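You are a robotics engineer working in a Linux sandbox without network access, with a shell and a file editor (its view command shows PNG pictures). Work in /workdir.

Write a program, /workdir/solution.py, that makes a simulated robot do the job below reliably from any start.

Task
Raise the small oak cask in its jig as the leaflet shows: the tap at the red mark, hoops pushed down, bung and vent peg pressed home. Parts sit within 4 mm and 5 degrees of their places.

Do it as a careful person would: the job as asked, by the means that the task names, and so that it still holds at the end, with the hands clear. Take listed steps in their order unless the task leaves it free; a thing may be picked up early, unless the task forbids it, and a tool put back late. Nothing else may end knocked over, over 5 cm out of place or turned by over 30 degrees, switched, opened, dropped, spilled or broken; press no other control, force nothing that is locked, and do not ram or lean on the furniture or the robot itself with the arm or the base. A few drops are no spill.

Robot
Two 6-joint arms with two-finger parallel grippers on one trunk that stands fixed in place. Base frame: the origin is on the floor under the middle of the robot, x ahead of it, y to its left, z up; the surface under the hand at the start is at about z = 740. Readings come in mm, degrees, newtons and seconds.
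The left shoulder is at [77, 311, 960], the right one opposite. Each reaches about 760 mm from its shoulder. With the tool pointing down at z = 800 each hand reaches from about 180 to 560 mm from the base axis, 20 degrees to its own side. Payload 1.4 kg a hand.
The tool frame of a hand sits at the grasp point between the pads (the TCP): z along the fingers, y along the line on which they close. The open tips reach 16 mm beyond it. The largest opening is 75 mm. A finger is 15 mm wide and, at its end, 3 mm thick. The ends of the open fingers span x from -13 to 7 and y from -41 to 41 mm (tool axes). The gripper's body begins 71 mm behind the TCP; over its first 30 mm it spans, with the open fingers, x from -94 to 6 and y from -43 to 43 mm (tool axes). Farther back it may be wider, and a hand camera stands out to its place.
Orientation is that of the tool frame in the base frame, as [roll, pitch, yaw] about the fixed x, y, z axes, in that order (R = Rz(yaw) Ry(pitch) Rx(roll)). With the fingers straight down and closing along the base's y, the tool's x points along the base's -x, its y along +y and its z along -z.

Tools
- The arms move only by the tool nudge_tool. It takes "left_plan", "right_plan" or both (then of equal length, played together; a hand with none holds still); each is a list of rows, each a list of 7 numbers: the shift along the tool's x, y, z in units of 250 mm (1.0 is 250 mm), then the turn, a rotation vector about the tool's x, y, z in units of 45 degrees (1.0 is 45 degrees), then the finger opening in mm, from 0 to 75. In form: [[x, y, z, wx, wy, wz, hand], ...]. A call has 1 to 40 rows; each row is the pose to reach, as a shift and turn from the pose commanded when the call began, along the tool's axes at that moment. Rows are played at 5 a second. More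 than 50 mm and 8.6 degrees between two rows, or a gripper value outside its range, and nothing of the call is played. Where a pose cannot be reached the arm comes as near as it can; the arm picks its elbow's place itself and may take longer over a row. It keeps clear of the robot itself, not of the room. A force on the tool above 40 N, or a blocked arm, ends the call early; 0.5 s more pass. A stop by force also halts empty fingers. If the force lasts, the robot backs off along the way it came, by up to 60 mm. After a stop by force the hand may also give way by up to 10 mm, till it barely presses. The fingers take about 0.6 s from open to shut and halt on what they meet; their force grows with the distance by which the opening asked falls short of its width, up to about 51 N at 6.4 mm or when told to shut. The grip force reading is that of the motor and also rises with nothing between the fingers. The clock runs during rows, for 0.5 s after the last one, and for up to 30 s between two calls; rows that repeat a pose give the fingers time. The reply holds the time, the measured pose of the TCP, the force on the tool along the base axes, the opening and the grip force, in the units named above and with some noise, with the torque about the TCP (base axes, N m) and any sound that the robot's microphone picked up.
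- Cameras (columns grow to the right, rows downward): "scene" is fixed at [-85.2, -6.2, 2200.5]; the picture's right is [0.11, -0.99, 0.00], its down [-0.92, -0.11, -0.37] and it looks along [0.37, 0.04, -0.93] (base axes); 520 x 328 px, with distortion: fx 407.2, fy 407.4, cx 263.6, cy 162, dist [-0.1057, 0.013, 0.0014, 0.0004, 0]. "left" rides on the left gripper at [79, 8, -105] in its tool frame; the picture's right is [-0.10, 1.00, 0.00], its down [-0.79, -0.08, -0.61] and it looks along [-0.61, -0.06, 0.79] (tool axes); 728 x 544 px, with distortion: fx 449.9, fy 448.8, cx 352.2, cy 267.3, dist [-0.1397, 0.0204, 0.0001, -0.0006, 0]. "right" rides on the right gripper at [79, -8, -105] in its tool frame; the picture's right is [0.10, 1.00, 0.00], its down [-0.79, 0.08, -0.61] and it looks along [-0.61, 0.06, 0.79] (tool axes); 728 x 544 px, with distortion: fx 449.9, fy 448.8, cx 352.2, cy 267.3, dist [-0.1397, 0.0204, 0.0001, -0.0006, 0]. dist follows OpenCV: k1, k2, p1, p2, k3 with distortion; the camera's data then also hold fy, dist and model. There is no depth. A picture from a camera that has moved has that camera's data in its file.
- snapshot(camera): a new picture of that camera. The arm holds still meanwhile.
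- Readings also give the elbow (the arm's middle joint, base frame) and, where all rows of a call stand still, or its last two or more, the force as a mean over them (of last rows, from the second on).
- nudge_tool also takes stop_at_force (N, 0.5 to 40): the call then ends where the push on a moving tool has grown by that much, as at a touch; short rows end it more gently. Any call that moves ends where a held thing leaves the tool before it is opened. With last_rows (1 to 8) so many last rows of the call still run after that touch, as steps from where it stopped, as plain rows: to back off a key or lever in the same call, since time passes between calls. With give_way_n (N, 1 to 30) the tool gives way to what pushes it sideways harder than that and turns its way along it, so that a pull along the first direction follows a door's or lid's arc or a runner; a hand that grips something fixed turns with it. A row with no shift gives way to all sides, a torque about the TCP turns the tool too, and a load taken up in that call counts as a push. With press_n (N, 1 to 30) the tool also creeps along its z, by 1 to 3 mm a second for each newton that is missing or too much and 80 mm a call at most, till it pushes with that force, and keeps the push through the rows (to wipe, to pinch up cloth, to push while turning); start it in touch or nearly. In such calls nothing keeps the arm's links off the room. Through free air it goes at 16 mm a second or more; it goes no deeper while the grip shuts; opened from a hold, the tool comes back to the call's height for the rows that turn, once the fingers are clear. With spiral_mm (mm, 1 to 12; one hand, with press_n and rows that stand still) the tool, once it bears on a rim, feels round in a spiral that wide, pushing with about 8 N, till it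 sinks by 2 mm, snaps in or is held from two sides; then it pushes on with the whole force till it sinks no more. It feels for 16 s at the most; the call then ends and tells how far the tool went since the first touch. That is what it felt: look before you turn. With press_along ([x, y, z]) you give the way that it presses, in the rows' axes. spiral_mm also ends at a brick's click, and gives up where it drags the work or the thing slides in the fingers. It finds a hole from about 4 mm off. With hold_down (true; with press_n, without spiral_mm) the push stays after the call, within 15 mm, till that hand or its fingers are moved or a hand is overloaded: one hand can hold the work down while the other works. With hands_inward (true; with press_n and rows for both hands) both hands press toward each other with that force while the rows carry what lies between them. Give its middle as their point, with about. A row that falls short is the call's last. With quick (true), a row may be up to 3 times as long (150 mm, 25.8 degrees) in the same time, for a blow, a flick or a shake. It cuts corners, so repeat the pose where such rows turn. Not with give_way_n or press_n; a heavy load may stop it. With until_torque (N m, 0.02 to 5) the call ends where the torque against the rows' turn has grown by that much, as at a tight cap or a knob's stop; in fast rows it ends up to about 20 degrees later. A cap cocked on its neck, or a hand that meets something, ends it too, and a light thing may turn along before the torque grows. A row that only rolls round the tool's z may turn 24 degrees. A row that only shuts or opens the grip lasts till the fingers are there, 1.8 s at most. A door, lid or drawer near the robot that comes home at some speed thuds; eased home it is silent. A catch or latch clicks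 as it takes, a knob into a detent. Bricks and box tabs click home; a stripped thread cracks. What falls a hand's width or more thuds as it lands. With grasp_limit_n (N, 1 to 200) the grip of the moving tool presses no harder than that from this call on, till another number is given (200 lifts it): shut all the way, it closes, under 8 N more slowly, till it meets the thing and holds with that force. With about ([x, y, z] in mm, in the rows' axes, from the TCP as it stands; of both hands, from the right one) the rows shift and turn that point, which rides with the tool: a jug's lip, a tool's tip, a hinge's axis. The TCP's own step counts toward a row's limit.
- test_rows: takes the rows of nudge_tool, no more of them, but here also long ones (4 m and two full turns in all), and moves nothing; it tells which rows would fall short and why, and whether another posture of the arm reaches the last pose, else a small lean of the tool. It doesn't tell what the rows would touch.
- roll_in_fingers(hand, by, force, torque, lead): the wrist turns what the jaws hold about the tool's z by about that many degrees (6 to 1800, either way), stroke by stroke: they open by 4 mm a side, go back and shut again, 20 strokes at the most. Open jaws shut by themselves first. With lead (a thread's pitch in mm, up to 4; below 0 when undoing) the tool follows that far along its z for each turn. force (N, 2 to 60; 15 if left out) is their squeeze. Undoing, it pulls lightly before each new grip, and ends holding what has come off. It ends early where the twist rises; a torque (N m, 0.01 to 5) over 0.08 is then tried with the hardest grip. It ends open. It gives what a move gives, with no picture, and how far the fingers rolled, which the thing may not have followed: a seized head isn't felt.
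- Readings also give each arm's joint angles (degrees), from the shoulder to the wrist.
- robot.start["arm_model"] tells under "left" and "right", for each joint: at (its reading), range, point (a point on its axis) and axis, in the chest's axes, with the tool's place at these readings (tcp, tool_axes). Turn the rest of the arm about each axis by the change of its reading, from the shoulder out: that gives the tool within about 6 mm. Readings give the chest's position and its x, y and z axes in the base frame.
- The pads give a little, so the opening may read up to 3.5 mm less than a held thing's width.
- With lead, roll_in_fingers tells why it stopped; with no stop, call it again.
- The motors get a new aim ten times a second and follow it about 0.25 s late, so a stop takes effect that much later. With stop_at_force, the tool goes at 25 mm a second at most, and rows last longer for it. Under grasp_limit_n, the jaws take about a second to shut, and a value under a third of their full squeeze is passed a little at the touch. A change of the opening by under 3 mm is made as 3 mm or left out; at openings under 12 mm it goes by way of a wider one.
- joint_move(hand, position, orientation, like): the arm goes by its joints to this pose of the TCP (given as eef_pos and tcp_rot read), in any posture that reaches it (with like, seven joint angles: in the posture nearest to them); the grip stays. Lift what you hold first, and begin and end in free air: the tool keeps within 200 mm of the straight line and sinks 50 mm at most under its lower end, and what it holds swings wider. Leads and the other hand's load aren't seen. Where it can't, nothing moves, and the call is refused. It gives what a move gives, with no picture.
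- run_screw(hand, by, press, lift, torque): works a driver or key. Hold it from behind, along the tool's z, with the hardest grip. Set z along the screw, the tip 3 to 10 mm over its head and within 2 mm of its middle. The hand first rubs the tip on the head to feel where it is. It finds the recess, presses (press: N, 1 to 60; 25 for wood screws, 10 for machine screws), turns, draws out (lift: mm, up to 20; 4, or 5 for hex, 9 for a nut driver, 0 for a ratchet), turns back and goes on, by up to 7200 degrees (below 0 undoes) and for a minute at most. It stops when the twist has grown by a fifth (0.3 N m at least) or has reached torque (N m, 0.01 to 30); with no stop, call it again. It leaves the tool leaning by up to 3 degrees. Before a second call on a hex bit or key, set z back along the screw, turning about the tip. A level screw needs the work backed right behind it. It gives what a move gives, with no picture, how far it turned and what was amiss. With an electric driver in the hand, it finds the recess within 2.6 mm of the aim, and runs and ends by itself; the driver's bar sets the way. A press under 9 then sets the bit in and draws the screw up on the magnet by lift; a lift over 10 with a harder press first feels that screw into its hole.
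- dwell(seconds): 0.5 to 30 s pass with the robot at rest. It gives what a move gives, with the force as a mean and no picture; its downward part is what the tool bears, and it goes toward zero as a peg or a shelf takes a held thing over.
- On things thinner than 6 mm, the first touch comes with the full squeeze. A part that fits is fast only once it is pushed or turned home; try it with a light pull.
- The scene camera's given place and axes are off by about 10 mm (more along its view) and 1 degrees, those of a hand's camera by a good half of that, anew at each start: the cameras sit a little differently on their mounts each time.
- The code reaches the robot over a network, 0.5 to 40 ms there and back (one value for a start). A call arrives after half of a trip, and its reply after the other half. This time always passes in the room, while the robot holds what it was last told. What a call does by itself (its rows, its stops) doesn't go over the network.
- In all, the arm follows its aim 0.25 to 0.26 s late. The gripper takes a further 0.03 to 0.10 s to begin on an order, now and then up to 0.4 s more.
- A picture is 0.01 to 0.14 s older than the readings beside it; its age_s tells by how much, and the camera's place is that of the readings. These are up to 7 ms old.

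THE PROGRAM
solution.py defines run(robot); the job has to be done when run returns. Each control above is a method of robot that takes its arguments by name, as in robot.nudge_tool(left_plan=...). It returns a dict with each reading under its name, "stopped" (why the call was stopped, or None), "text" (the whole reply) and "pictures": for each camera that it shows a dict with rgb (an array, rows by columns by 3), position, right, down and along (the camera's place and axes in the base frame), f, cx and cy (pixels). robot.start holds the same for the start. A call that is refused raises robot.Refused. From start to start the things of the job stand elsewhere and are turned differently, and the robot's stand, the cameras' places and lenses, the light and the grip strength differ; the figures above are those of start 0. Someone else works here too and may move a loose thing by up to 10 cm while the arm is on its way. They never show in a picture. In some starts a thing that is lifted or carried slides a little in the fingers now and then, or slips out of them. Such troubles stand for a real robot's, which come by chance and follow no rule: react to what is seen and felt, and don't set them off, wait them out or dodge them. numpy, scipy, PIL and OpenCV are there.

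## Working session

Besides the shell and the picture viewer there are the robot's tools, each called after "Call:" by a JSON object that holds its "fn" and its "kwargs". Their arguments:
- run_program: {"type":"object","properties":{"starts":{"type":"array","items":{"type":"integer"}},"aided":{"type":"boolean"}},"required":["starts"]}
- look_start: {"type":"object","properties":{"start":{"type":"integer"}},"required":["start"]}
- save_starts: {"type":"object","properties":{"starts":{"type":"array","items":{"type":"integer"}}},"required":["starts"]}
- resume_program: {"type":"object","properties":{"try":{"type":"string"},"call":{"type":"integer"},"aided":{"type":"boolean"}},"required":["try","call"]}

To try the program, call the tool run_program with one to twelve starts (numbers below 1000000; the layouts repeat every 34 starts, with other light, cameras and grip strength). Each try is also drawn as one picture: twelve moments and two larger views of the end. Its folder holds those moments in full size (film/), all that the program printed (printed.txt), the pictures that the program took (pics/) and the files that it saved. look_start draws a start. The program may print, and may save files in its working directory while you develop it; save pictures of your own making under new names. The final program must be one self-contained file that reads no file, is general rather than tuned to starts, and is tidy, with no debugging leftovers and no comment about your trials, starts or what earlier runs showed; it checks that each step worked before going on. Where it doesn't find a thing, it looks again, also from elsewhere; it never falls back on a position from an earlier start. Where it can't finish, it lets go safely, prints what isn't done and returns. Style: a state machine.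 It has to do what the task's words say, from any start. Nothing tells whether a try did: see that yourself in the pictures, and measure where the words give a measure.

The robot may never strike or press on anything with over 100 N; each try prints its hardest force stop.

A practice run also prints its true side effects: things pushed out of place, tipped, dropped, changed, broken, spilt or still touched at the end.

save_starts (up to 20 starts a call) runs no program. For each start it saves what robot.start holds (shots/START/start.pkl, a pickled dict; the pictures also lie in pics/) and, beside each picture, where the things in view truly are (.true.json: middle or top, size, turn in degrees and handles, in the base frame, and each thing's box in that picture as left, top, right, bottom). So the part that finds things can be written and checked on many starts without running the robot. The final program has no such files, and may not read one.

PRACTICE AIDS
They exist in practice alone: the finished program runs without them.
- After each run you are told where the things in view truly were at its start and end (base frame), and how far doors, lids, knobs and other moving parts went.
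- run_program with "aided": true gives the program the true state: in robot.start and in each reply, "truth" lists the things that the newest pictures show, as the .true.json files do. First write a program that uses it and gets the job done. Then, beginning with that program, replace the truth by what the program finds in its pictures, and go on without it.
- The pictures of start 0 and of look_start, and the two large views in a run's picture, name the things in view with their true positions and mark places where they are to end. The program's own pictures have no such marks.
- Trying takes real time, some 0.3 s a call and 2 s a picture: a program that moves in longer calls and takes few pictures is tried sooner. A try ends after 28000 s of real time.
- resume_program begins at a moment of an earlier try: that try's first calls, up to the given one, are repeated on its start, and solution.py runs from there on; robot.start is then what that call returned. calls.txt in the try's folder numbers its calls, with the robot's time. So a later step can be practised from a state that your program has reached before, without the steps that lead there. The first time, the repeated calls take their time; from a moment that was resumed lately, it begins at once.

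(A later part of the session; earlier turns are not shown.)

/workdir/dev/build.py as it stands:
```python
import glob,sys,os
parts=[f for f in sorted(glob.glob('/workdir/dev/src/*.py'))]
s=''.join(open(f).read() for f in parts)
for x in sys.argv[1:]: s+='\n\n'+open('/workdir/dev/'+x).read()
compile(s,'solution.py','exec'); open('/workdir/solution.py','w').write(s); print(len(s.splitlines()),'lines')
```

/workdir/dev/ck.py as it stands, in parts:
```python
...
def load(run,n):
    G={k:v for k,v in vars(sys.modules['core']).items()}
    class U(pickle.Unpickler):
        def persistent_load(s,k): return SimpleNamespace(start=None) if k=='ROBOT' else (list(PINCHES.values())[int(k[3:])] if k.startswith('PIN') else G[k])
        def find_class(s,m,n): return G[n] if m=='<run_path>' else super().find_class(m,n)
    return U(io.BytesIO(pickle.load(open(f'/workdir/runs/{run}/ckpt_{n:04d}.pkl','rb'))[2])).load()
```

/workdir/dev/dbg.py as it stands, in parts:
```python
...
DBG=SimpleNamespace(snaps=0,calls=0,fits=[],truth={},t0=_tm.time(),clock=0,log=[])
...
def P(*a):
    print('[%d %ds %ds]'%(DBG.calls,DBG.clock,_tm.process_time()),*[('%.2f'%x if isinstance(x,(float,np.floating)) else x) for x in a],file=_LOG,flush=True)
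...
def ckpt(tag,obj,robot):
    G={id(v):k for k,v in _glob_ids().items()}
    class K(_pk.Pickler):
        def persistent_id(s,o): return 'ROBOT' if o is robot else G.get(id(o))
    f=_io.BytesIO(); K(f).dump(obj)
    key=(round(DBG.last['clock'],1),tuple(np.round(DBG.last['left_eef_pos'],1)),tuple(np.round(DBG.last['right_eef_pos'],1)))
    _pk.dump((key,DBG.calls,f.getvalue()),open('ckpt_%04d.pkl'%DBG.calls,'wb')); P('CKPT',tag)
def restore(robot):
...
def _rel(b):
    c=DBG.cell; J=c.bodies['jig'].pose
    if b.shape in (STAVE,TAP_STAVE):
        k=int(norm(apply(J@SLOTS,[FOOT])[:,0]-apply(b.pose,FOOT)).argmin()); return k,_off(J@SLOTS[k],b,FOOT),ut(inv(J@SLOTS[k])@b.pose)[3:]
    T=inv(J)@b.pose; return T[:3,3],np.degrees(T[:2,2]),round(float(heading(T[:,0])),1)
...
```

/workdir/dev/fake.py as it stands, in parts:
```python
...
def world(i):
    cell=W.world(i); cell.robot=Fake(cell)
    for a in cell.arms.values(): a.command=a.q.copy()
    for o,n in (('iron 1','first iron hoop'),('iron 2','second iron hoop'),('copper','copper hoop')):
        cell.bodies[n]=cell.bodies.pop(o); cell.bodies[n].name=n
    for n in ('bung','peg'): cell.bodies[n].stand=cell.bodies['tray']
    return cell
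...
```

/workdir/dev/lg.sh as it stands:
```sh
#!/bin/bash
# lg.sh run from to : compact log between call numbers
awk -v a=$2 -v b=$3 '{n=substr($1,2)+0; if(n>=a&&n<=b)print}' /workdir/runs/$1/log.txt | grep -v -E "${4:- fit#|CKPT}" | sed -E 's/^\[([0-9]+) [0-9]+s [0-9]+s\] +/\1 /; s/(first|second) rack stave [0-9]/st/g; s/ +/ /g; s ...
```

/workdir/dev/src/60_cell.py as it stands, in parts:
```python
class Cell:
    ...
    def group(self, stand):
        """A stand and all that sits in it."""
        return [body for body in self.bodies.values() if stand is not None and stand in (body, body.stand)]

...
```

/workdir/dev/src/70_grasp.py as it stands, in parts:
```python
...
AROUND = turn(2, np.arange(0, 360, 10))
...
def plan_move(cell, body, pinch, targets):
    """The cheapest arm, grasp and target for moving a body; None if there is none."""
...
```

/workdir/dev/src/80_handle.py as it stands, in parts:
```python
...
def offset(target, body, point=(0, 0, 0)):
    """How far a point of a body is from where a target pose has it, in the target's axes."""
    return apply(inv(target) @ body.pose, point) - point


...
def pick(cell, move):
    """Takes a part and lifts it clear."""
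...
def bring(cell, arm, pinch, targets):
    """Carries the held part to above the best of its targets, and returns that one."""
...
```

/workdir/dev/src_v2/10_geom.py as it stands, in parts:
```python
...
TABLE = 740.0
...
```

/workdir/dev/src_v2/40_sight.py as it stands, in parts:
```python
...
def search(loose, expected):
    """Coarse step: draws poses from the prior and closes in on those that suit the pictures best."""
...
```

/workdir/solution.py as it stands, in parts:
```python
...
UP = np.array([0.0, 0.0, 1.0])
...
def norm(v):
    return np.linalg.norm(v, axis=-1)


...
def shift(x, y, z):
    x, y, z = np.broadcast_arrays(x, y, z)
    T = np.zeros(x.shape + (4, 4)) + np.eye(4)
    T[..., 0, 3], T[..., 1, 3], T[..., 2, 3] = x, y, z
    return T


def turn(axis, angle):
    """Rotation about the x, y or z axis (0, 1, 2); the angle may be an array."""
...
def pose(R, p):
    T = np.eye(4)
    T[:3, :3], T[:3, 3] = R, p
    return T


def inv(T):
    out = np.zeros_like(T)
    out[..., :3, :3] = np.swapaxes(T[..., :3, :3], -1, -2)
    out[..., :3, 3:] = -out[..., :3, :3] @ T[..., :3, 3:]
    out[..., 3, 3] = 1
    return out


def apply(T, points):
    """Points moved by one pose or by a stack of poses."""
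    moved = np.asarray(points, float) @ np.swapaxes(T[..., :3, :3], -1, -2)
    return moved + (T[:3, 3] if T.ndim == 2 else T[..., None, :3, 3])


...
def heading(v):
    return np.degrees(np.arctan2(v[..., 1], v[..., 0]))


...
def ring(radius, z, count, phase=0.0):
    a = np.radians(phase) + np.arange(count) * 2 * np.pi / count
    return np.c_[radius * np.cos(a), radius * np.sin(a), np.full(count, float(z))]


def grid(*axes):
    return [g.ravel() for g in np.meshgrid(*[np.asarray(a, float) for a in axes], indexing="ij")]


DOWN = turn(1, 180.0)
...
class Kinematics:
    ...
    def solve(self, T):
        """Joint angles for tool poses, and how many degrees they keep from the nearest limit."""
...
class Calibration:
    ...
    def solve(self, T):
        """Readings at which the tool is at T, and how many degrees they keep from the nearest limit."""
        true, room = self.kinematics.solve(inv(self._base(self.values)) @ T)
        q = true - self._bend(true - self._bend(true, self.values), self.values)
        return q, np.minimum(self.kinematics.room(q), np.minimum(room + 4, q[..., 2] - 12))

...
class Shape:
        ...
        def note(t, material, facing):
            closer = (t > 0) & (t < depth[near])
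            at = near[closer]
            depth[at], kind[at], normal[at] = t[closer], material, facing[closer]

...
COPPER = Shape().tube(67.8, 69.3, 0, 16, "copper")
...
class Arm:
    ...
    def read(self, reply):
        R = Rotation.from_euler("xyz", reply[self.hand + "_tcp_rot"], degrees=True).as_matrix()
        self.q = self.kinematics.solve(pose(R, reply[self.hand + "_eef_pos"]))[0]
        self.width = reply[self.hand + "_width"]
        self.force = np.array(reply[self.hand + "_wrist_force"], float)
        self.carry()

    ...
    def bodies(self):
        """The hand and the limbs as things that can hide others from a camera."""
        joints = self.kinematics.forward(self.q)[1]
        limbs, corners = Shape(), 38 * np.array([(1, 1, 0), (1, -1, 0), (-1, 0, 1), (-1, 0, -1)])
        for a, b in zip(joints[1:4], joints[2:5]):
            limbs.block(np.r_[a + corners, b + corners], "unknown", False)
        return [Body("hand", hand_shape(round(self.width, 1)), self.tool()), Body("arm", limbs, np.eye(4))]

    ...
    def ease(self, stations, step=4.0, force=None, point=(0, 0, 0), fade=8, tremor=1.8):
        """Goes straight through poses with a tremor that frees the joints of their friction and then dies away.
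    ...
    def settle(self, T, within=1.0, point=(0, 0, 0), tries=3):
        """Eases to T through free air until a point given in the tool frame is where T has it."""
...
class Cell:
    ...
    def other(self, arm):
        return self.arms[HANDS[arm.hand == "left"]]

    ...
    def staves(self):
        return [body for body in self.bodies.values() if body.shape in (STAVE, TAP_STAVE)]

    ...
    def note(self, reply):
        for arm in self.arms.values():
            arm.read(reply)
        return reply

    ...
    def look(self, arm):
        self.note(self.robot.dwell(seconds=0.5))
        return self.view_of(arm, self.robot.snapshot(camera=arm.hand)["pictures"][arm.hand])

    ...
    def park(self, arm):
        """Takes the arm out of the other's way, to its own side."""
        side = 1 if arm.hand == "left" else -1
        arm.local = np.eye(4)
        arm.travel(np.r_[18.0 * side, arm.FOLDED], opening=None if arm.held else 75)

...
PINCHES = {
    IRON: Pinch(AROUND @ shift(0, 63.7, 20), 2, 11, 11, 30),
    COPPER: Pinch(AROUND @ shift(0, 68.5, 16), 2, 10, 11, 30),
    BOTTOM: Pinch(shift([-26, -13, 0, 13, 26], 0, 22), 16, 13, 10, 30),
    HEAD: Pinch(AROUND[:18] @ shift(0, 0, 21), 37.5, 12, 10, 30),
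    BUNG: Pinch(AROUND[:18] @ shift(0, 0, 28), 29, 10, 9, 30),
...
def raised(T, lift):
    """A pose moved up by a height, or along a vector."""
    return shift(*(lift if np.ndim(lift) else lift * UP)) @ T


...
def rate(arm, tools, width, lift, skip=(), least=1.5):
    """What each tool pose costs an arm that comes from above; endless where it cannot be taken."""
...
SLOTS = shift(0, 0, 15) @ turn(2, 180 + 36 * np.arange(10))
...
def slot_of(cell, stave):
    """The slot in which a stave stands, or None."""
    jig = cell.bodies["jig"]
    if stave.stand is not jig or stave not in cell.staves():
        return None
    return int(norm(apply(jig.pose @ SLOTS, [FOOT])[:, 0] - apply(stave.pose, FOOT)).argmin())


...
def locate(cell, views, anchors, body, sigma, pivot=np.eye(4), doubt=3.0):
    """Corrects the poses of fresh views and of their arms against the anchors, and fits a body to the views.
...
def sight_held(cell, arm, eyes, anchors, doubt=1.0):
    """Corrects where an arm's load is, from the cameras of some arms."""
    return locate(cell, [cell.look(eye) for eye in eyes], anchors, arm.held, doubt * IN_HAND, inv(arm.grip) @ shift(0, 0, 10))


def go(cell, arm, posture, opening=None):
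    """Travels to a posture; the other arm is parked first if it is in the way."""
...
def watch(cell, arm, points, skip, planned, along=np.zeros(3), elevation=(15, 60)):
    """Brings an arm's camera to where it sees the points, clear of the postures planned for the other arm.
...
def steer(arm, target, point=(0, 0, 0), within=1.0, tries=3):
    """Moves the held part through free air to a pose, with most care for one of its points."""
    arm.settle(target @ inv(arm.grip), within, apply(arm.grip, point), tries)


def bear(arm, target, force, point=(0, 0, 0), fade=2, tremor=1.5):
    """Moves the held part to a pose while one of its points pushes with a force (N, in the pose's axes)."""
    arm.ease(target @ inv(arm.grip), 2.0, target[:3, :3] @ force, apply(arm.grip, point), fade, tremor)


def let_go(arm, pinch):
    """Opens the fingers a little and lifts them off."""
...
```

View /workdir/pics/a.png

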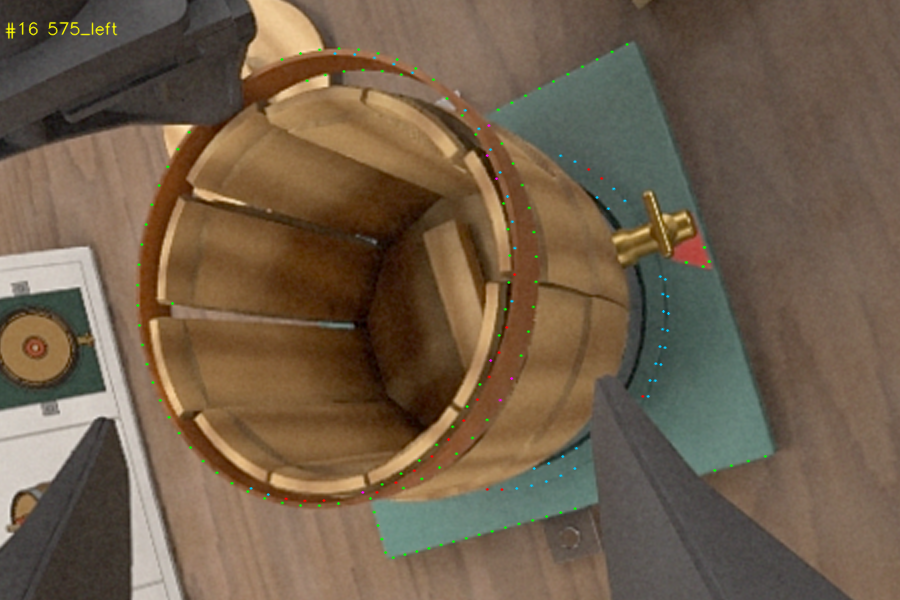

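View /workdir/runs/025_start14/film.png

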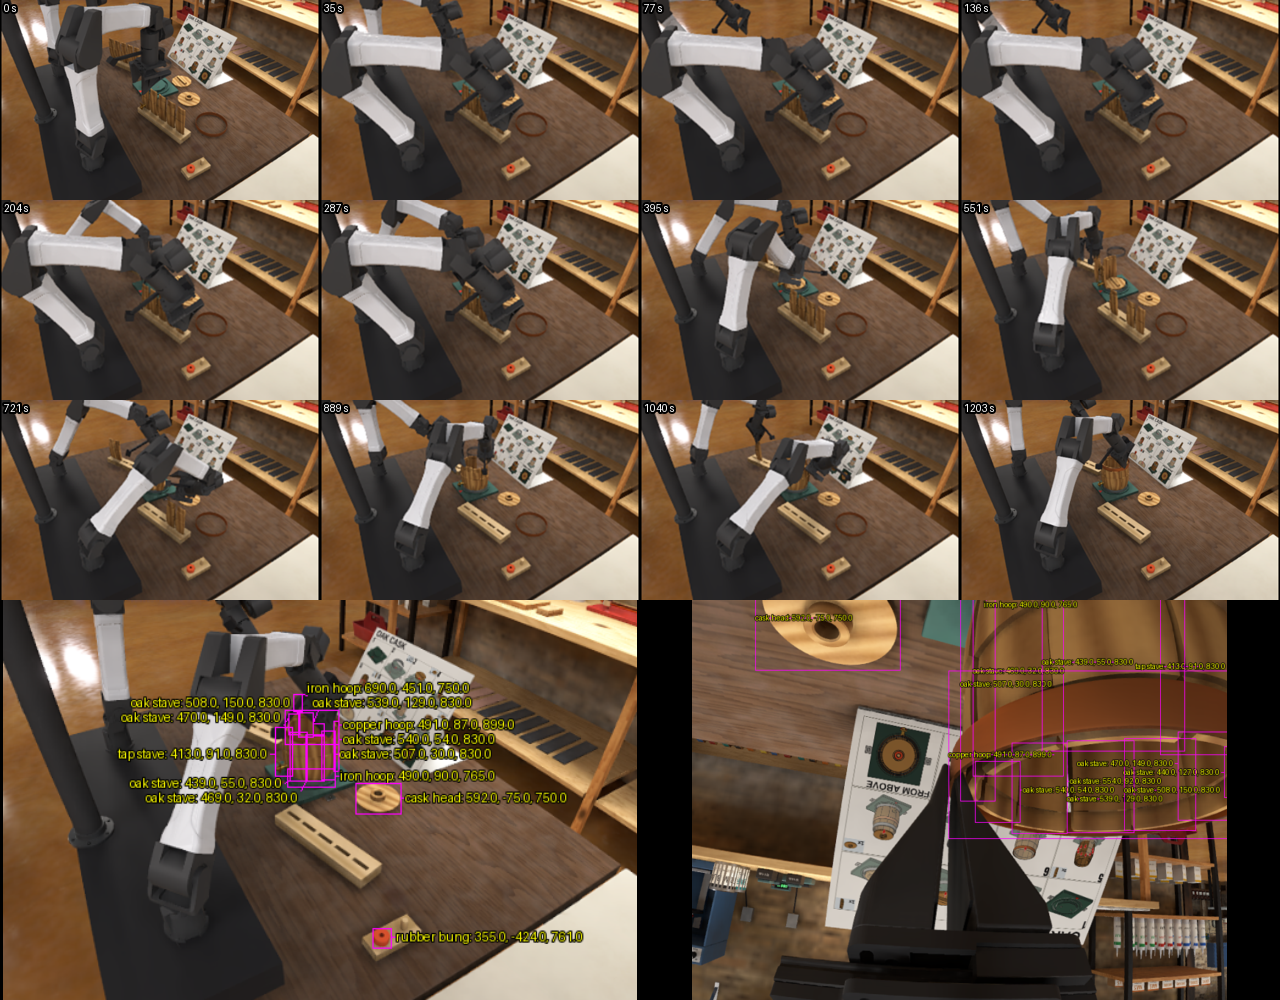

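```bash
cd /workdir/dev; cat > exp10.py <<'EOF'
def mark(tag,cell,robot): cell.note(robot.dwell(seconds=0.5)); ckpt(tag,cell,robot)
TIP_CORNERS=np.array([(x,y,15.8) for x in (-3.9,6.3) for y in (-1.6,1.6)])
def tips_for(cell,spot,skip,rise=25):
    out,side,roll=grid(np.arange(0,51,10),np.arange(-60,61,10),np.arange(0,360,30))
    R=turn(1,out)@turn(0,side)@DOWN@turn(2,roll)
    c=apply(R,TIP_CORNERS); k=(c[...,0]+0.3*c[...,2]).argmin(1); tip=TIP_CORNERS[k]
    tools=spot@R@shift(*-tip.T); best=None
    for arm in cell.arms.values():
        cost=rate(arm,shift(*(2.5*spot[:3,0]))@tools,0,rise,skip,0.3)+(out/20)**2+(side/40)**2
        j=cost.argmin()
        if best is None or cost[j]<best[0]: best=cost[j],arm,tools[j],tip[j],(out[j],side[j],roll[j])
    return best
def rel(cell,arm,tip):
    p=apply(inv(cell.bodies['jig'].pose)@arm.tool(),tip); return 'r %.1f az %.1f z %.1f'%(norm(p[:2]),heading(p),p[2]),arm.force
def tr(*n):
    return [(t['name'],t['centre'],t['tilt']) for t in DBG.truth if any(k in t['name'] for k in n)]
@guarded
def run(robot):
    cell=DBG.cell=restore(robot); jig=cell.bodies['jig']; L,R=cell.arms['left'],cell.arms['right']
    for s in cell.staves(): s.pose=jig.pose@SLOTS[slot_of(cell,s)]
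    b=cell.bodies['copper hoop']; arm=R; other=L
    T=jig.pose@shift(0,0,160)@turn(2,30)
    steer(arm,raised(T,10)); bear(arm,raised(T,-8),[0,0,-0.5])
    for z in (-14,-20,-24): bear(arm,raised(T,z),[0,0,-1.0])
    sight_held(cell,arm,[other],[jig],1); P(tr('copper','stave'))
    let_go(arm,PINCHES[COPPER])
    v=cell.look(other); P(tr('copper','stave'))
    b.pose=jig.pose@shift(0,0,122); b.stand=jig
    locate(cell,[v],[jig],b,[1.5,1.5,12,3,3,0.01]); mark('released',cell,robot)
    for a in cell.arms.values(): cell.park(a)
    for az in range(0,360,20):
        c=tips_for(cell,jig.pose@turn(2,az)@shift(67.4,0,123),[b]); P('tips',az,c[0],c[1].hand,c[4])
    for az,force in ((-110,5),(70,5),(150,5),(-110,12),(70,12),(150,12)):
        z=apply(inv(jig.pose)@b.pose,apply(inv(b.pose)@jig.pose@turn(2,az),[68.5,0,0])*[1,1,0]+[0,0,16])[2]
        spot=jig.pose@turn(2,az)@shift(67.4,0,z)
        cost,arm,tool,tip,o=tips_for(cell,spot,[b]); other=cell.other(arm); P('PRESS',az,z,force,cost,arm.hand,o)
        out=spot[:3,0]
        go(cell,arm,arm.calibration.solve(raised(tool,25*UP+10*out))[0],0)
        try: watch(cell,other,apply(jig.pose,np.r_[ring(70,z,8),ring(100,14,4,45)]),[b],[arm.q],elevation=(15,50))
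        except Trouble as e: P(e)
        locate(cell,[cell.look(arm)],[jig],b,[1,1,2,1,1,0.01])
        arm.settle(raised(tool,12*UP+3*out),1.5,tip,2); P(*rel(cell,arm,tip))
        arm.ease(raised(tool,10*UP-1*out),2.0,-1.0*out,tip,2,1.5); P(*rel(cell,arm,tip))
        arm.ease(raised(tool,-1*out),2.0,-1.5*out-2*UP,tip,2,1.5); P(*rel(cell,arm,tip))
        arm.ease(raised(tool,-1*out),2.0,-(1.5+0.2*force)*out-force*UP,tip,2,1.5); P(*rel(cell,arm,tip))
        v=cell.look(other); P(tr('copper'))
        arm.ease(arm.tool(),2.0,np.zeros(3),tip,1,1.5); arm.ease(raised(arm.tool(),25*UP+10*out),fade=0)
        locate(cell,[cell.look(other)],[jig],b,[1.5,1.5,6,3,3,0.01]); P(tr('copper'))
    P(tr('stave')); mark('pressed',cell,robot)
EOF
python build.py dbg.py exp10.py; python -c "import ast;ast.parse(open('/workdir/solution.py').read())"
```

```text
2085 lines
```

Call:
{"fn": "resume_program", "kwargs": {"try": "025_start14", "call": 569, "aided": true}}

```text
start 14: the program ran to its end; ended at 1428 s after 105 calls; force stops 0; side effects: none; picture: runs/026_start14/film.png
truly, at the start (base frame, mm): tap stave middle [350.0, -60.0, 821.0], turned -76.0 degrees; oak stave middle [376.0, -107.0, 821.0], turned -76.0 degrees; oak stave middle [389.0, -157.0, 821.0], turned -76.0 degrees; oak stave middle [402.0, -208.0, 821.0], turned -76.0 degrees; oak stave middle [415.0, -258.0, 821.0], turned -76.0 degrees; oak stave middle [399.0, 483.0, 821.0], turned -67.0 degrees; oak stave middle [419.0, 435.0, 821.0], turned -67.0 degrees; oak stave middle [441.0, 387.0, 821.0], turned -67.0 degrees; oak stave middle [460.0, 339.0, 821.0], turned -67.0 degrees; oak stave middle [480.0, 291.0, 821.0], turned -67.0 degrees; iron hoop middle [635.0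, 286.0, 750.0], turned -78.0 degrees; iron hoop middle [690.0, 451.0, 750.0], turned -89.0 degrees; copper hoop middle [575.0, -271.0, 748.0], turned -80.0 degrees; cask bottom middle [646.0, 72.0, 751.0], turned -91.0 degrees; cask head middle [592.0, -75.0, 750.0], turned -64.0 degrees; rubber bung middle [355.0, -424.0, 761.0], turned -90.0 degrees
truly, at the end (base frame, mm): tap stave middle [414.0, 90.0, 830.0], turned -90.0 degrees; oak stave middle [471.0, 33.0, 830.0], turned -18.0 degrees; oak stave middle [442.0, 126.0, 830.0], turned -125.0 degrees; oak stave middle [510.0, 32.0, 830.0], turned 18.0 degrees; oak stave middle [540.0, 55.0, 830.0], turned 55.0 degrees; oak stave middle [551.0, 91.0, 830.0], turned 91.0 degrees; oak stave middle [539.0, 126.0, 830.0], turned 126.0 degrees; oak stave middle [509.0, 148.0, 830.0], turned 161.0 degrees; oak stave middle [472.0, 149.0, 830.0], turned -163.0 degrees; oak stave middle [439.0, 54.0, 830.0], turned -54.0 degrees; iron hoop middle [490.0, 90.0, 765.0], turned -123.0 degrees; iron hoop middle [690.0, 451.0, 750.0], turned -89.0 degrees; copper hoop middle [489.0, 90.0, 855.0], turned -53.0 degrees; cask bottom middle [490.0, 90.0, 780.0], turned -90.0 degrees; cask head middle [592.0, -75.0, 750.0], turned -64.0 degrees; rubber bung middle [355.0, -424.0, 761.0], turned -90.0 degrees
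```

```bash
cd /workdir; cut -c1-420 runs/026_start14/log.txt | sed -E 's/^\[([0-9]+) [0-9]+s [0-9]+s\] +/\1 /; s/\.0//g; s/oak stave/s/g' | grep -v "fit#" | head -120
```

```text
569 RESUME /workdir/runs/025_start14/ckpt_0569.pkl 0.49
572 steer [-1.2 -0.2 -6. ]
573 bear [ 0.   0.  -0.5] -> [ -1.7  -2.1 152.2] [0.3 0.2] 30.10 w 1.90
574 bear [ 0.  0. -1.] -> [ -0.7  -2.6 145.5] [0.2 0.5] 29.80 w 1.90
575 bear [ 0.  0. -1.] -> [  1.   -1.2 145. ] [-0.4 -0.1] 300 w 1.90
576 bear [ 0.  0. -1.] -> [  2.2  -0.7 145.1] [-0.7 -0.5] 300 w 1.90
578 locate copper hoop True [  1.8   0.6 146.7] [-0.9 -1.8] 30.10
578 [('tap stave', [415, 92, 830], 1), ('s', [469, 32, 830], 0), ('s', [440, 128, 830], 1), ('s', [507, 30, 830], 1), ('s', [543, 52, 830], 3), ('s', [555, 92, 830], 3), ('s', [539, 128, 830], 0), ('s', [508, 150, 830], 0), ('s', [471, 150, 830], 1), ('s', [440, 56, 830], 0), 
584 [('tap stave', [415, 91, 830], 0), ('s', [469, 32, 830], 0), ('s', [441, 127, 830], 0), ('s', [507, 31, 830], 0), ('s', [543, 52, 830], 3), ('s', [555, 92, 830], 3), ('s', [539, 128, 830], 0), ('s', [508, 150, 830], 0), ('s', [471, 150, 830], 0), ('s', [440, 55, 830], 0), 
584 locate copper hoop True [  0.9   0.4 146. ] [ 0.9 -1.6] 00
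585 CKPT released
587 tips 0 4.37 left (np.float64(0), np.float64(-60), np.float64(270))
587 tips 20 22 left (np.float64(0), np.float64(-20), np.float64(300))
587 tips 40 1.65 left (np.float64(0), np.float64(-20), np.float64(330))
587 tips 60 1.46 left (np.float64(0), np.float64(-10), np.float64(330))
587 tips 80 1.41 left (np.float64(0), np.float64(-10), np.float64(0))
587 tips 100 1.34 left (np.float64(0), np.float64(-10), np.float64(30))
587 tips 120 1.36 left (np.float64(0), np.float64(0), np.float64(30))
587 tips 140 1.44 left (np.float64(0), np.float64(10), np.float64(60))
587 tips 160 1.62 left (np.float64(10), np.float64(0), np.float64(270))
587 tips 180 1.51 left (np.float64(10), np.float64(0), np.float64(300))
587 tips 200 1.44 left (np.float64(0), np.float64(10), np.float64(330))
587 tips 220 1.40 left (np.float64(0), np.float64(10), np.float64(330))
587 tips 240 1.55 left (np.float64(0), np.float64(10), np.float64(0))
587 tips 260 1.57 left (np.float64(0), np.float64(20), np.float64(30))
587 tips 280 1.81 left (np.float64(0), np.float64(20), np.float64(60))
587 tips 300 1.97 right (np.float64(0), np.float64(30), np.float64(0))
587 tips 320 22 right (np.float64(0), np.float64(30), np.float64(30))
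587 tips 340 2.69 right (np.float64(0), np.float64(30), np.float64(60))
587 PRESS -110 160.45 5 0.94 left (np.float64(0), np.float64(10), np.float64(30))
588 watch from [-300.2 -439.7  180.9]
590 locate copper hoop True [  1.    0.1 146.1] [ 0.7 -1.1] 00
592 r 71 az -111 z 170.8 [-1.2  0.8 -0.3]
593 r 60 az -110.3 z 172.6 [-0.7  0.2 -1.1]
594 r 57.4 az -116 z 152.7 [-2.2  1.7 -1.1]
595 r 54 az -121.5 z 147.6 [-1.9  1.1  0.1]
597 [('copper hoop', [489, 91, 855], 0)]
601 locate copper hoop False [  1.    0.1 146.1] [ 0.7 -1.1] 00
601 [('copper hoop', [489, 90, 855], 0)]
601 PRESS 70 1631 5 0.91 left (np.float64(0), np.float64(-20), np.float64(0))
604 watch from [-152.5 -152.9  178.1]
606 locate copper hoop True [  0.7  -3.7 139.3] [ 1.7 -2.4] 00
607 r 71.2 az 70.2 z 175.2 [-0.9 -0.2  0. ]
608 r 61.7 az 70.5 z 176.4 [-2.1 -0.2 -0.4]
609 r 57.5 az 71.2 z 166.9 [-2.3  0.7  2.9]
610 r 52.9 az 72.2 z 166.4 [-0.1  0.3  4.8]
612 [('copper hoop', [489, 89, 855], 0)]
616 locate copper hoop True [ -2.   -0.7 109.8] [ 1.5 -0.2] 00
616 [('copper hoop', [490, 91, 855], 0)]
616 PRESS 150 127.37 5 1.37 left (np.float64(10), np.float64(0), np.float64(270))
618 watch from [-152.6 -152.6  202.1]
620 locate copper hoop True [ -1.5   0.5 107.1] [ 2.  -0.3] 00
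621 r 69.8 az 150 z 140.3 [-0.5  0.5  0.5]
622 r 65.4 az 150.7 z 137.5 [-0.4  0.7 -0.2]
623 r 65 az 151.6 z 126.1 [ 0.5 -0.8  0.9]
624 r 64.6 az 151.7 z 125.6 [-2.7  0.7  2.8]
626 [('copper hoop', [491, 90, 855], 0)]
630 locate copper hoop True [ -0.1   0.6 104.1] [2.4 2.2] 00
630 [('copper hoop', [490, 91, 855], 0)]
630 PRESS -110 123.21 12 1.45 left (np.float64(0), np.float64(10), np.float64(30))
632 watch from [-298.1 -438.8  205.6]
634 locate copper hoop False [ -0.1   0.6 104.1] [2.4 2.2] 00
636 r 71 az -108.1 z 139.6 [ 0.7 -2.3  0.2]
637 r 61.8 az -110.1 z 132.7 [-2.1  0.6 -1.4]
638 r 61.7 az -111.1 z 125.6 [-2. -1.  3.]
639 r 61.5 az -113.7 z 122.7 [-2.5 -1.1 11.9]
641 [('copper hoop', [490, 90, 855], 0)]
645 locate copper hoop False [ -0.1   0.6 104.1] [2.4 2.2] 00
645 [('copper hoop', [490, 90, 855], 0)]
645 PRESS 70 116.32 12 1.55 left (np.float64(0), np.float64(-10), np.float64(0))
648 watch from [-193.9 -193.2  122.6]
650 locate copper hoop False [ -0.1   0.6 104.1] [2.4 2.2] 00
651 r 70 az 70 z 127.5 [ 0.4 -0.7  0.4]
652 r 63 az 69.5 z 126.3 [1.2 0.  1.5]
653 r 62.2 az 67.6 z 125.3 [-0.5  1.1  4. ]
654 r 60.9 az 67.7 z 123.6 [ 1.9  2.8 14.8]
656 [('copper hoop', [489, 88, 855], 0)]
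660 locate copper hoop True [ -0.3  -0.1 107.7] [0.2 0.1] 0.10
660 [('copper hoop', [490, 90, 855], 0)]
660 PRESS 150 123.86 12 1.46 left (np.float64(0), np.float64(10), np.float64(60))
661 watch from [-194.  -192.7  117.5]
663 locate copper hoop True [ -0.6  -0.3 108.2] [ 0.3 -0. ] 0.10
664 r 70.9 az 149.9 z 135.6 [0.3 0.4 0.9]
665 r 63.8 az 150.1 z 135.4 [-1.1  0.7 -0.2]
666 r 61.9 az 148.5 z 127.4 [-2.2  1.   2.3]
667 r 62 az 147.3 z 124.9 [-3.1  0.8 10.9]
669 [('copper hoop', [490, 90, 855], 0)]
673 locate copper hoop True [ -1.1  -0.7 107.7] [0.2 0.7] 0.10
673 [('copper hoop', [489, 90, 855], 0)]
673 [('tap stave', [414, 90, 830], 1), ('s', [471, 33, 830], 1), ('s', [442, 126, 830], 1), ('s', [510, 32, 830], 0), ('s', [540, 55, 830], 0), ('s', [551, 91, 830], 0), ('s', [539, 126, 830], 0), ('s', [509, 148, 830], 0), ('s', [472, 149, 830], 0), ('s', [439, 54, 830], 1)]
674 CKPT pressed
```

```bash
cd /workdir/dev; cat > exp11.py <<'EOF'
def mark(tag,cell,robot): cell.note(robot.dwell(seconds=0.5)); ckpt(tag,cell,robot)
def tr(*n):
    return ' '.join('%s%s/%s'%(t['name'].split()[0],tuple(int(x) for x in t['centre']),t['tilt']) for t in DBG.truth if any(k in t['name'] for k in n) and norm(np.subtract(t['centre'][:2],DBG.cell.bodies['jig'].pose[:2,3]))<120)
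def tilts(): return [t['tilt'] for t in sorted([t for t in DBG.truth if 'stave' in t['name']],key=lambda t:(t['yaw']+108)%360)]
def stir(arm,target,radius,down,turns=1.0):
    a=np.arange(0,360*turns+1,30); r=np.interp(a,[0,60,a[-1]-120,a[-1]],[0.3,1,1,0])*radius
    arm.ease(target@shift(r*np.cos(np.radians(a)),r*np.sin(np.radians(a)),0)@inv(arm.grip),4.0,-down*UP,apply(arm.grip,[0,0,0]),2,1.5)
    P('  stir',radius,down,'->',*_rel(arm.held))
def hover(cell,arm,pinch,targets,anchors,radius):
    body,other=arm.held,cell.other(arm)
    T=bring(cell,arm,pinch,targets)
    marks=apply(T,np.r_[ring(radius,-1,8),ring(radius,9,8)])
    watch(cell,other,marks,[body],[arm.q,arm.calibration.solve(raised(T,-10)@inv(arm.grip))[0]],arm.tool()[:3,1],elevation=(20,60))
    sight_held(cell,arm,[other,arm],anchors,2); P(tr(body.name.split()[-1]))
    for k in range(3):
        steer(arm,raised(T,7),within=1.5,tries=2); sight_held(cell,arm,[other,arm],anchors,0.7); P(tr(body.name.split()[-1]))
        if norm(offset(T,body)[:2])<1.3: break
    return T
@guarded
def run(robot):
    cell=DBG.cell=restore(robot); jig=cell.bodies['jig']; L,R=cell.arms['left'],cell.arms['right']; B=cell.bodies
    for s in cell.staves(): s.pose=jig.pose@SLOTS[slot_of(cell,s)]
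    b=cell.bodies['copper hoop']
    if R.held is b:
        arm=R; other=L
        T=jig.pose@shift(0,0,160)@turn(2,30)
        steer(arm,raised(T,10)); bear(arm,raised(T,-8),[0,0,-0.3]); cell.look(other); P(tr('copper'),tilts())
        for radius in (6,8,10):
            stir(arm,raised(T,-9),radius,0.1); cell.look(other); P(tr('copper'),tilts())
            bear(arm,raised(T,-21),[0,0,-1.0]); cell.look(other); P(tr('copper'),tilts())
            if offset(T,b)[2]<-18.5: break
        let_go(arm,PINCHES[COPPER])
        v=cell.look(other); P(tr('copper'),tilts())
        b.pose=jig.pose@shift(0,0,107); b.stand=jig
        P(locate(cell,[v],[jig],b,[1.5,1.5,1,1,1,0.01])); mark('copper',cell,robot)
    for name,z0,z1,radius,force in (('second iron hoop',165,145,64,2),('head',165,157,56,3),('bung',178,165,14,25),('peg',193,180,8,25)):
        b=B[name]; anchors=[x for x in cell.group(jig) if x.pose[2,3]>TABLE+100]+cell.staves()*(name in ('second iron hoop','head'))
        if b.stand is jig: continue
        TG=jig.pose@shift(0,0,z0)@AROUND
        m=plan_move(cell,b,PINCHES[b.shape],TG); pick(cell,m); arm=m.arm; other=cell.other(arm)
        T=hover(cell,arm,m.pinch,TG,anchors,radius); mark('hover '+name,cell,robot)
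        bear(arm,raised(T,-2),[0,0,-1.0]); cell.look(other); P(tr(name.split()[-1]))
        for r in (3,6,9):
            if offset(T,b)[2]<-4: break
            stir(arm,raised(T,-2),r,1.0); cell.look(other); P(tr(name.split()[-1]))
        if offset(T,b)[2]>-4: P('NOT IN'); return
        for f in (2,5,10,15,20,25):
            if f<=force: bear(arm,raised(T,-8),[0,0,-f]); cell.look(other); P(tr(name.split()[-1]),arm.force)
        bear(arm,raised(T,-8),[0,0,0])
        let_go(arm,m.pinch); v=cell.look(other); P(tr(name.split()[-1]))
        b.pose=raised(T,z1-z0); b.stand=jig
        P(locate(cell,[v,cell.look(arm)],anchors,b,[1,1,2,1,1,0.01])); mark(name,cell,robot)
EOF
python build.py dbg.py exp11.py
```

```text
2088 lines
```

Call:
{"fn": "resume_program", "kwargs": {"try": "025_start14", "call": 569, "aided": true}}

```text
start 14: the program ran to its end; ended at 1329 s after 71 calls; force stops 0; side effects: top hoop is still touched; picture: runs/027_start14/film.png
truly, at the start (base frame, mm): tap stave middle [350.0, -60.0, 821.0], turned -76.0 degrees; oak stave middle [376.0, -107.0, 821.0], turned -76.0 degrees; oak stave middle [389.0, -157.0, 821.0], turned -76.0 degrees; oak stave middle [402.0, -208.0, 821.0], turned -76.0 degrees; oak stave middle [415.0, -258.0, 821.0], turned -76.0 degrees; oak stave middle [399.0, 483.0, 821.0], turned -67.0 degrees; oak stave middle [419.0, 435.0, 821.0], turned -67.0 degrees; oak stave middle [441.0, 387.0, 821.0], turned -67.0 degrees; oak stave middle [460.0, 339.0, 821.0], turned -67.0 degrees; oak stave middle [480.0, 291.0, 821.0], turned -67.0 degrees; iron hoop middle [635.0, 286.0, 750.0], turned -78.0 degrees; iron hoop middle [690.0, 451.0, 750.0], turned -89.0 degrees; copper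 hoop middle [575.0, -271.0, 748.0], turned -80.0 degrees; cask bottom middle [646.0, 72.0, 751.0], turned -91.0 degrees; cask head middle [592.0, -75.0, 750.0], turned -64.0 degrees; rubber bung middle [355.0, -424.0, 761.0], turned -90.0 degrees
truly, at the end (base frame, mm): tap stave middle [415.0, 91.0, 830.0], turned -90.0 degrees; oak stave middle [470.0, 32.0, 830.0], turned -19.0 degrees; oak stave middle [441.0, 127.0, 830.0], turned -126.0 degrees; oak stave middle [507.0, 31.0, 830.0], turned 17.0 degrees; oak stave middle [544.0, 52.0, 830.0], turned 54.0 degrees; oak stave middle [556.0, 92.0, 830.0], turned 92.0 degrees; oak stave middle [542.0, 129.0, 830.0], turned 127.0 degrees; oak stave middle [509.0, 151.0, 830.0], turned 163.0 degrees; oak stave middle [471.0, 149.0, 830.0], turned -161.0 degrees; oak stave middle [440.0, 55.0, 830.0], turned -54.0 degrees; iron hoop middle [491.0, 90.0, 765.0], turned -123.0 degrees; iron hoop middle [491.0, 85.0, 917.0], turned -119.0 degrees; copper hoop middle [494.0, 89.0, 893.0], turned -54.0 degrees; cask head middle [592.0, -75.0, 750.0], turned -64.0 degrees; rubber bung middle [355.0, -424.0, 761.0], turned -90.0 degrees; vent peg middle [405.0, -423.0, 766.0], turned -90.0 degrees
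```

```bash
cd /workdir; dev/lg.sh 027_start14 0 9999 " fit#" 200
```

```text
569 RESUME /workdir/runs/025_start14/ckpt_0569.pkl 0.49
572 steer [0.2 0.7 -2.]
573 bear [0. 0. -0.3] -> [-0.8 -1.1 153.9] [0.1 0.] 30.00 w 1.90
575 copper(491, 88, 901)/0 [1, 0, 0, 1, 1, 0, 0, 0, 0, 0]
576 stir 6 0.10 -> [-1.4 -1. 149.8] [0.3 0.1] 30.10
578 copper(491, 87, 896)/0 [1, 0, 0, 0, 3, 0, 0, 0, 0, 0]
579 bear [0. 0. -1.] -> [2.5 0.4 145.] [-0.6 -0.3] 29.90 w 1.90
581 copper(495, 89, 894)/2 [1, 1, 0, 0, 4, 0, 0, 0, 1, 1]
582 stir 8 0.10 -> [-1. -1.9 146.7] [0.3 0.2] 29.80
584 copper(491, 87, 893)/1 [1, 0, 0, 0, 3, 2, 0, 0, 0, 0]
585 bear [0. 0. -1.] -> [0.9 1.3 145.] [-0.4 -0.5] 30.10 w 1.90
587 copper(494, 90, 894)/2 [1, 0, 0, 0, 3, 3, 0, 0, 0, 0]
588 stir 10 0.10 -> [-0.4 -0.5 146.4] [0.3 0.2] 29.80
590 copper(492, 87, 893)/0 [1, 0, 2, 1, 3, 2, 0, 0, 0, 0]
591 bear [0. 0. -1.] -> [1.4 0.1 144.8] [-0.3 -0.2] 30.00 w 1.90
593 copper(494, 89, 894)/2 [0, 0, 0, 1, 4, 2, 0, 0, 0, 0]
599 copper(494, 89, 893)/0 [1, 0, 0, 1, 4, 2, 0, 0, 0, 0]
599 locate copper hoop False [0. 0. 107.] [0. 0.] 0.00
599 False
600 CKPT copper
603 locate second iron hoop True
607 locate second iron hoop True
610 reached second iron hoop left lean 40 skew 0 err [-0.9 -0.2 -0.7]
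613 picked second iron hoop left w 1.60 q [12. 65.1 39.9 38.7 18.8 29.5]
617 watch from [-77.6 -239.3 102.4]
621 locate second iron hoop True [1.3 2.6 195.3] [1.2 0.8] -29.60
621 iron(490, 90, 765)/0 iron(491, 90, 944)/0 copper(494, 89, 893)/0
623 steer [0.7 -0.5 0.8]
627 locate second iron hoop True [0.8 -0.9 172.1] [-0.1 -1.] -30.00
627 iron(490, 90, 765)/0 iron(490, 88, 922)/2 copper(494, 89, 893)/0
628 CKPT hover second iron hoop
629 bear [0. 0. -1.] -> [1.2 -1.4 166.] [-0. 0.1] -29.70 w 1.60
631 iron(490, 90, 765)/0 iron(490, 87, 916)/1 copper(494, 89, 893)/0
632 stir 3 1.00 -> [-0.2 0.2 162.7] [0.2 -0.2] -30.00
634 iron(490, 90, 765)/0 iron(489, 90, 914)/2 copper(494, 88, 893)/0
635 stir 6 1.00 -> [1. -0.1 162.6] [0.1 -0.4] -30.00
637 iron(491, 90, 765)/0 iron(490, 89, 913)/2 copper(494, 89, 893)/0
638 stir 9 1.00 -> [2.2 -3. 165.7] [-0. 0.4] -30.10
640 iron(491, 90, 765)/0 iron(491, 85, 917)/2 copper(494, 89, 893)/0
640 NOT IN
```

```bash
cd /workdir/dev; cat > top.py <<'EOF'
def mark(tag,cell,robot): cell.note(robot.dwell(seconds=0.5)); ckpt(tag,cell,robot)
def tr(*n):
    return ' '.join('%s%s/%s'%(t['name'].split()[0],tuple(int(x) for x in t['centre']),t['tilt']) for t in DBG.truth if any(k in t['name'] for k in n) and norm(np.subtract(t['centre'][:2],DBG.cell.bodies['jig'].pose[:2,3]))<120)
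def tilts():
    d={int(round(((t['yaw']+90)%360)/36))%10:t['tilt'] for t in DBG.truth if 'stave' in t['name']}
    return ''.join(str(int(d[k])) if k in d else '?' for k in range(10))
def stir(arm,target,radius,down,turns=1.0,phase=0):
    a=np.arange(0,360*turns+1,30); r=np.interp(a,[0,60,a[-1]-120,a[-1]],[0.3,1,1,0])*radius; a=a+phase
    arm.ease(target@shift(r*np.cos(np.radians(a)),r*np.sin(np.radians(a)),0)@inv(arm.grip),4.0,-down*UP,apply(arm.grip,[0,0,0]),2,1.5)
EOF
cat > exp12.py <<'EOF'
@guarded
def run(robot):
    cell=DBG.cell=restore(robot); jig=cell.bodies['jig']; L,R=cell.arms['left'],cell.arms['right']; B=cell.bodies
    for s in cell.staves(): s.pose=jig.pose@SLOTS[slot_of(cell,s)]
    b=cell.bodies['copper hoop']; arm=R; other=L
    C=jig.pose@shift(0,0,145); Y=turn(2,30)
    def at(u,off,z,tip): return C@turn(2,u)@shift(off,0,z)@turn(1,tip)@turn(2,-u)@Y
    def move(T,down=0,fade=3): arm.ease(T@inv(arm.grip),3.0,-down*UP,apply(arm.grip,[0,0,0]),fade,1.5)
    def see(tag,fitit=False):
        if fitit: sight_held(cell,arm,[other],[jig,*cell.staves()],0.7)
        else: robot.snapshot(camera=other.hand)
        P(tag,offset(C,b),tr('copper'),tilts())
    see('start',True); steer(arm,at(0,0,25,0)); move(at(0,0,7,0)); see('in',True); mark('in',cell,robot)
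    def reset(k):
        move(at(0,0,8,0),fade=0); stir(arm,at(0,0,8,0),9,0,phase=k*137); see('reset',True)
    k=0
    for u in (0,60,120,180,240,300):
        reset(k); k+=1
        move(at(u,7,8,4),fade=1); move(at(u,7,-4,4),0.6); see(' hook touch %d'%u)
        z=offset(C,b)[2]; move(at(u,7,z+2.5,4),fade=1); move(at(u,-1,z+2.5,4)); see(' back')
        move(at(u,0,-6,1),1.0); see('HOOK %d'%u)
    for r in (3,4.5,4.5,6):
        reset(k); k+=1
        stir(arm,at(0,0,8,0),r,0,1.5,phase=k*137); see(' stirred')
        move(at(0,0,-6,0),1.0); see('STIR %s'%r)
    for u in (0,90,180):
        reset(k); k+=1
        move(at(u,4,8,6),fade=1); move(at(u,4,-4,6),0.6); move(at(u,2,-12,12),1.5); see(' tilted %d'%u)
        move(at(u,0,-12,6),1.5); see('TILT %d'%u)
EOF
python build.py dbg.py top.py exp12.py
```

```text
2076 lines
```

Call:
{"fn": "resume_program", "kwargs": {"try": "025_start14", "call": 569, "aided": true}}

```text
start 14: the program ran to its end; ended at 1453 s after 143 calls; force stops 0; side effects: belly hoop is still touched; picture: runs/028_start14/film.png
truly, at the start (base frame, mm): tap stave middle [350.0, -60.0, 821.0], turned -76.0 degrees; oak stave middle [376.0, -107.0, 821.0], turned -76.0 degrees; oak stave middle [389.0, -157.0, 821.0], turned -76.0 degrees; oak stave middle [402.0, -208.0, 821.0], turned -76.0 degrees; oak stave middle [415.0, -258.0, 821.0], turned -76.0 degrees; oak stave middle [399.0, 483.0, 821.0], turned -67.0 degrees; oak stave middle [419.0, 435.0, 821.0], turned -67.0 degrees; oak stave middle [441.0, 387.0, 821.0], turned -67.0 degrees; oak stave middle [460.0, 339.0, 821.0], turned -67.0 degrees; oak stave middle [480.0, 291.0, 821.0], turned -67.0 degrees; iron hoop middle [635.0, 286.0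, 750.0], turned -78.0 degrees; iron hoop middle [690.0, 451.0, 750.0], turned -89.0 degrees; copper hoop middle [575.0, -271.0, 748.0], turned -80.0 degrees; cask bottom middle [646.0, 72.0, 751.0], turned -91.0 degrees; cask head middle [592.0, -75.0, 750.0], turned -64.0 degrees; rubber bung middle [355.0, -424.0, 761.0], turned -90.0 degrees
truly, at the end (base frame, mm): tap stave middle [412.0, 90.0, 829.0], turned -90.0 degrees; oak stave middle [469.0, 27.0, 830.0], turned -18.0 degrees; oak stave middle [439.0, 127.0, 830.0], turned -127.0 degrees; oak stave middle [510.0, 25.0, 830.0], turned 18.0 degrees; oak stave middle [539.0, 54.0, 830.0], turned 54.0 degrees; oak stave middle [554.0, 91.0, 830.0], turned 91.0 degrees; oak stave middle [539.0, 127.0, 830.0], turned 126.0 degrees; oak stave middle [508.0, 148.0, 830.0], turned 162.0 degrees; oak stave middle [470.0, 150.0, 830.0], turned -162.0 degrees; oak stave middle [437.0, 52.0, 830.0], turned -55.0 degrees; iron hoop middle [490.0, 89.0, 765.0], turned -123.0 degrees; iron hoop middle [690.0, 451.0, 750.0], turned -89.0 degrees; copper hoop middle [495.0, 96.0, 903.0], turned -54.0 degrees; cask bottom middle [490.0, 90.0, 780.0], turned -90.0 degrees; cask head middle [592.0, -75.0, 750.0], turned -64.0 degrees; rubber bung middle [355.0, -424.0, 761.0], turned -90.0 degrees
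```

```bash
cd /workdir; dev/lg.sh 028_start14 0 9999 " fit#|locate" 200
```

```text
569 RESUME /workdir/runs/025_start14/ckpt_0569.pkl 0.49
571 start [-0.4 -1.2 25.4] copper(493, 87, 919)/0 2001330000
574 steer [-1.5 0.2 -6.3]
577 in [2.6 -2.3 8.5] copper(494, 88, 902)/0 0001330000
578 CKPT in
582 reset [3.1 -3.8 5.3] copper(492, 87, 900)/0 0010020000
585 hook touch 0 [8.9 3.7 5.1] copper(498, 95, 903)/8 2211220000
588 back [2.5 -1.5 6.4] copper(491, 90, 901)/8 6000000000
590 HOOK 0 [2.4 -2.3 -4.1] copper(492, 88, 892)/8 6000000000
594 reset [1.4 0.3 6.7] copper(491, 92, 902)/6 6010000000
597 hook touch 60 [4.8 3.6 -5.4] copper(494, 95, 890)/4 6112000000
600 back [4.6 -0.1 -0.3] copper(493, 92, 895)/3 6000000000
602 HOOK 60 [6.5 -0.7 -3.5] copper(493, 92, 892)/1 6000000000
606 reset [2.5 -1.3 12.2] copper(490, 91, 907)/0 6010000000
609 hook touch 120 [3.6 6.9 7.5] copper(491, 99, 906)/3 6111000001
612 back [3.5 0.4 10.4] copper(490, 94, 905)/4 6000000000
614 HOOK 120 [4.4 1.1 4.2] copper(490, 94, 903)/2 6000000000
618 reset [2.4 -1. 6.] copper(490, 91, 901)/1 6000000000
621 hook touch 180 [1.4 0.9 9.3] copper(489, 91, 908)/6 6000000000
624 back [2.7 -0.9 12.5] copper(489, 91, 907)/4 6000000000
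626 HOOK 180 [3.6 0.6 3.] copper(490, 92, 902)/2 6000000000
630 reset [2.8 -1. 8.2] copper(490, 91, 903)/1 6000000000
633 hook touch 240 [1.9 -4. 6.1] copper(490, 86, 904)/5 6000000000
636 back [2.7 -1. 11.9] copper(490, 90, 907)/3 6000000000
638 HOOK 240 [3. 0.5 2.2] copper(491, 90, 901)/3 6000000000
642 reset [2.5 -1.1 9.7] copper(490, 90, 904)/2 6000000000
645 hook touch 300 [5.3 -4.8 1.3] copper(493, 86, 897)/5 6000000000
648 back [2.4 -1.4 3.9] copper(491, 89, 899)/4 6000000000
650 HOOK 300 [2.9 -0.8 -0.2] copper(491, 90, 898)/4 6000000000
654 reset [3.7 -1. 6.8] copper(491, 91, 901)/3 6001000000
656 stirred [4.4 -1.8 10.4] copper(491, 90, 904)/2 6002000000
658 STIR 3 [9.2 2.2 10.5] copper(497, 94, 906)/0 6112100000
662 reset [2.7 -0.6 11.4] copper(490, 91, 906)/2 6001000000
664 stirred [2.6 -0.2 9.5] copper(490, 91, 903)/2 6001000000
666 STIR 4.5 [3.7 -0. 1.5] copper(492, 92, 899)/3 6000000000
670 reset [2.3 -0.5 9.4] copper(491, 90, 904)/3 6001000000
672 stirred [2. -1. 9.2] copper(490, 89, 903)/3 6001000000
674 STIR 4.5 [2.7 0.6 0.6] copper(491, 91, 899)/3 6000000000
678 reset [3. -0.9 8.6] copper(490, 91, 902)/3 6001000000
680 stirred [3.2 0. 7.9] copper(490, 92, 902)/3 6000000000
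682 STIR 6 [3.2 1. 1.5] copper(491, 92, 898)/3 6000000000
686 reset [6. 2.8 18.5] copper(494, 94, 913)/1 5043000000
690 tilted 0 [21.7 5. 20.3] copper(512, 95, 916)/8 4047500000
692 TILT 0 [20.6 4.2 18.] copper(511, 93, 914)/3 3047500000
696 reset [8.7 2.9 18.5] copper(497, 93, 913)/1 5402200032
700 tilted 90 [7.8 10.9 7.1] copper(498, 106, 910)/6 5302101156
702 TILT 90 [8.9 9.1 4.2] copper(495, 103, 905)/9 5412200155
706 reset [1.6 1.8 11.4] copper(487, 94, 904)/9 5555000033
710 tilted 180 [6. 5.1 6.2] copper(489, 95, 903)/9 4555100023
712 TILT 180 [10.5 3.9 5.7] copper(495, 96, 903)/9 3445130022
```

```bash
cd /workdir; cat > dev/t19.py <<'EOF'
import re,glob,numpy as np
np.set_printoptions(precision=1,suppress=True,linewidth=200)
for f in sorted(glob.glob('/workdir/runs/024*/log.txt')):
    cur=None; out=[]
    for l in open(f):
        m=re.search(r'picked .* (left|right) w',l)
        if m: out.append([m.group(1)[0]])
        m=re.search(r'steer \[(.*?)\]',l)
        if m and out: out[-1].append('%.0f/%+.0f'%(np.hypot(*[float(x) for x in m.group(1).split()][:2]),float(m.group(1).split()[2])))
    print(f[14:25],' | '.join(' '.join(o) for o in out))
EOF
python dev/t19.py; cat dev/t18.py; ls runs/028_start14; python - <<'EOF'
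import pickle
f,l=pickle.load(open('/workdir/runs/028_start14/fits.pkl','rb'))[:2]
print(len(l))
EOF
```

```text
024_start0/ l 1/+0 1/-0 | l 1/-1 0/+1 | l 2/+1 | l 1/-1 | l 0/+0 | l 2/-1 | r 2/-4 | l 1/-2
024_start1/ 
024_start13 l 1/+0 1/-1 | r 2/-1 1/+2 2/+1 1/+1 | l 1/-2 | r 1/+0 | l 0/-2 | l 1/-1 | l 2/+2 | l 1/+1 | l 2/-5 0/-2 | l 1/-0 | r 4/-3 3/+1 4/+7 | r 2/+1 1/+1
024_start14 l 1/+0 1/+0 | l 1/-1 1/+0 | l 1/+0 | l 1/-0 0/+0 | l 1/+3 | r 1/-0 1/+0 | l 0/-1 | l 1/+2 | r 2/-3 | r 1/-0 1/+1 | l 2/-2 1/-2 | l 1/-1 2/+3
024_start2/ 
024_start9/ l 1/+0 1/-0 | l 0/+0 1/-1 | r 2/-3 1/+1 | l 2/+2 | r 1/-0 1/-1 | r 1/+0 3/+6 2/-3 3/+5 3/+8 0/+1 | r 2/-3 2/-0 | r 2/+1 1/-0 1/+3 1/+0 2/+1 1/+1 | l 1/+1 1/+1 | l 1/+1 1/-2 | r 3/-5 3/-3 | l 1/+0 1/-1 0/-1 1/-2
from off import *
for d in sorted(glob.glob('/workdir/runs/02[24]_*')):
    log=pickle.load(open(d+'/fits.pkl','rb'))[1]
    for h in HANDS:
        R=[e for e in log if e[0]=='play' and e[1]==h]
        if len(R)<18: continue
        S=np.array([np.clip((e[2][-1]-e[2][-2])/0.1,-1,1) for e in R]); E=np.array([e[3]-e[2][-1] for e in R]); out=[]; res=[]
        for j in range(6):
            k=np.abs(S[:,j])>0.99; A=np.c_[S[k,j],np.ones(k.sum())]; c=np.linalg.lstsq(A,E[k,j],rcond=None)[0]; out.append(0.85*Arm.FRICTION[j]-c[0]); res.append((E[k,j]-A@c).std())
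        print(d[-11:],h[0],len(R),np.array(out),np.array(res))
calls.txt
ckpt_0578.pkl
film
film.png
fits.pkl
log.txt
pics
printed.txt
solution.py
0
```

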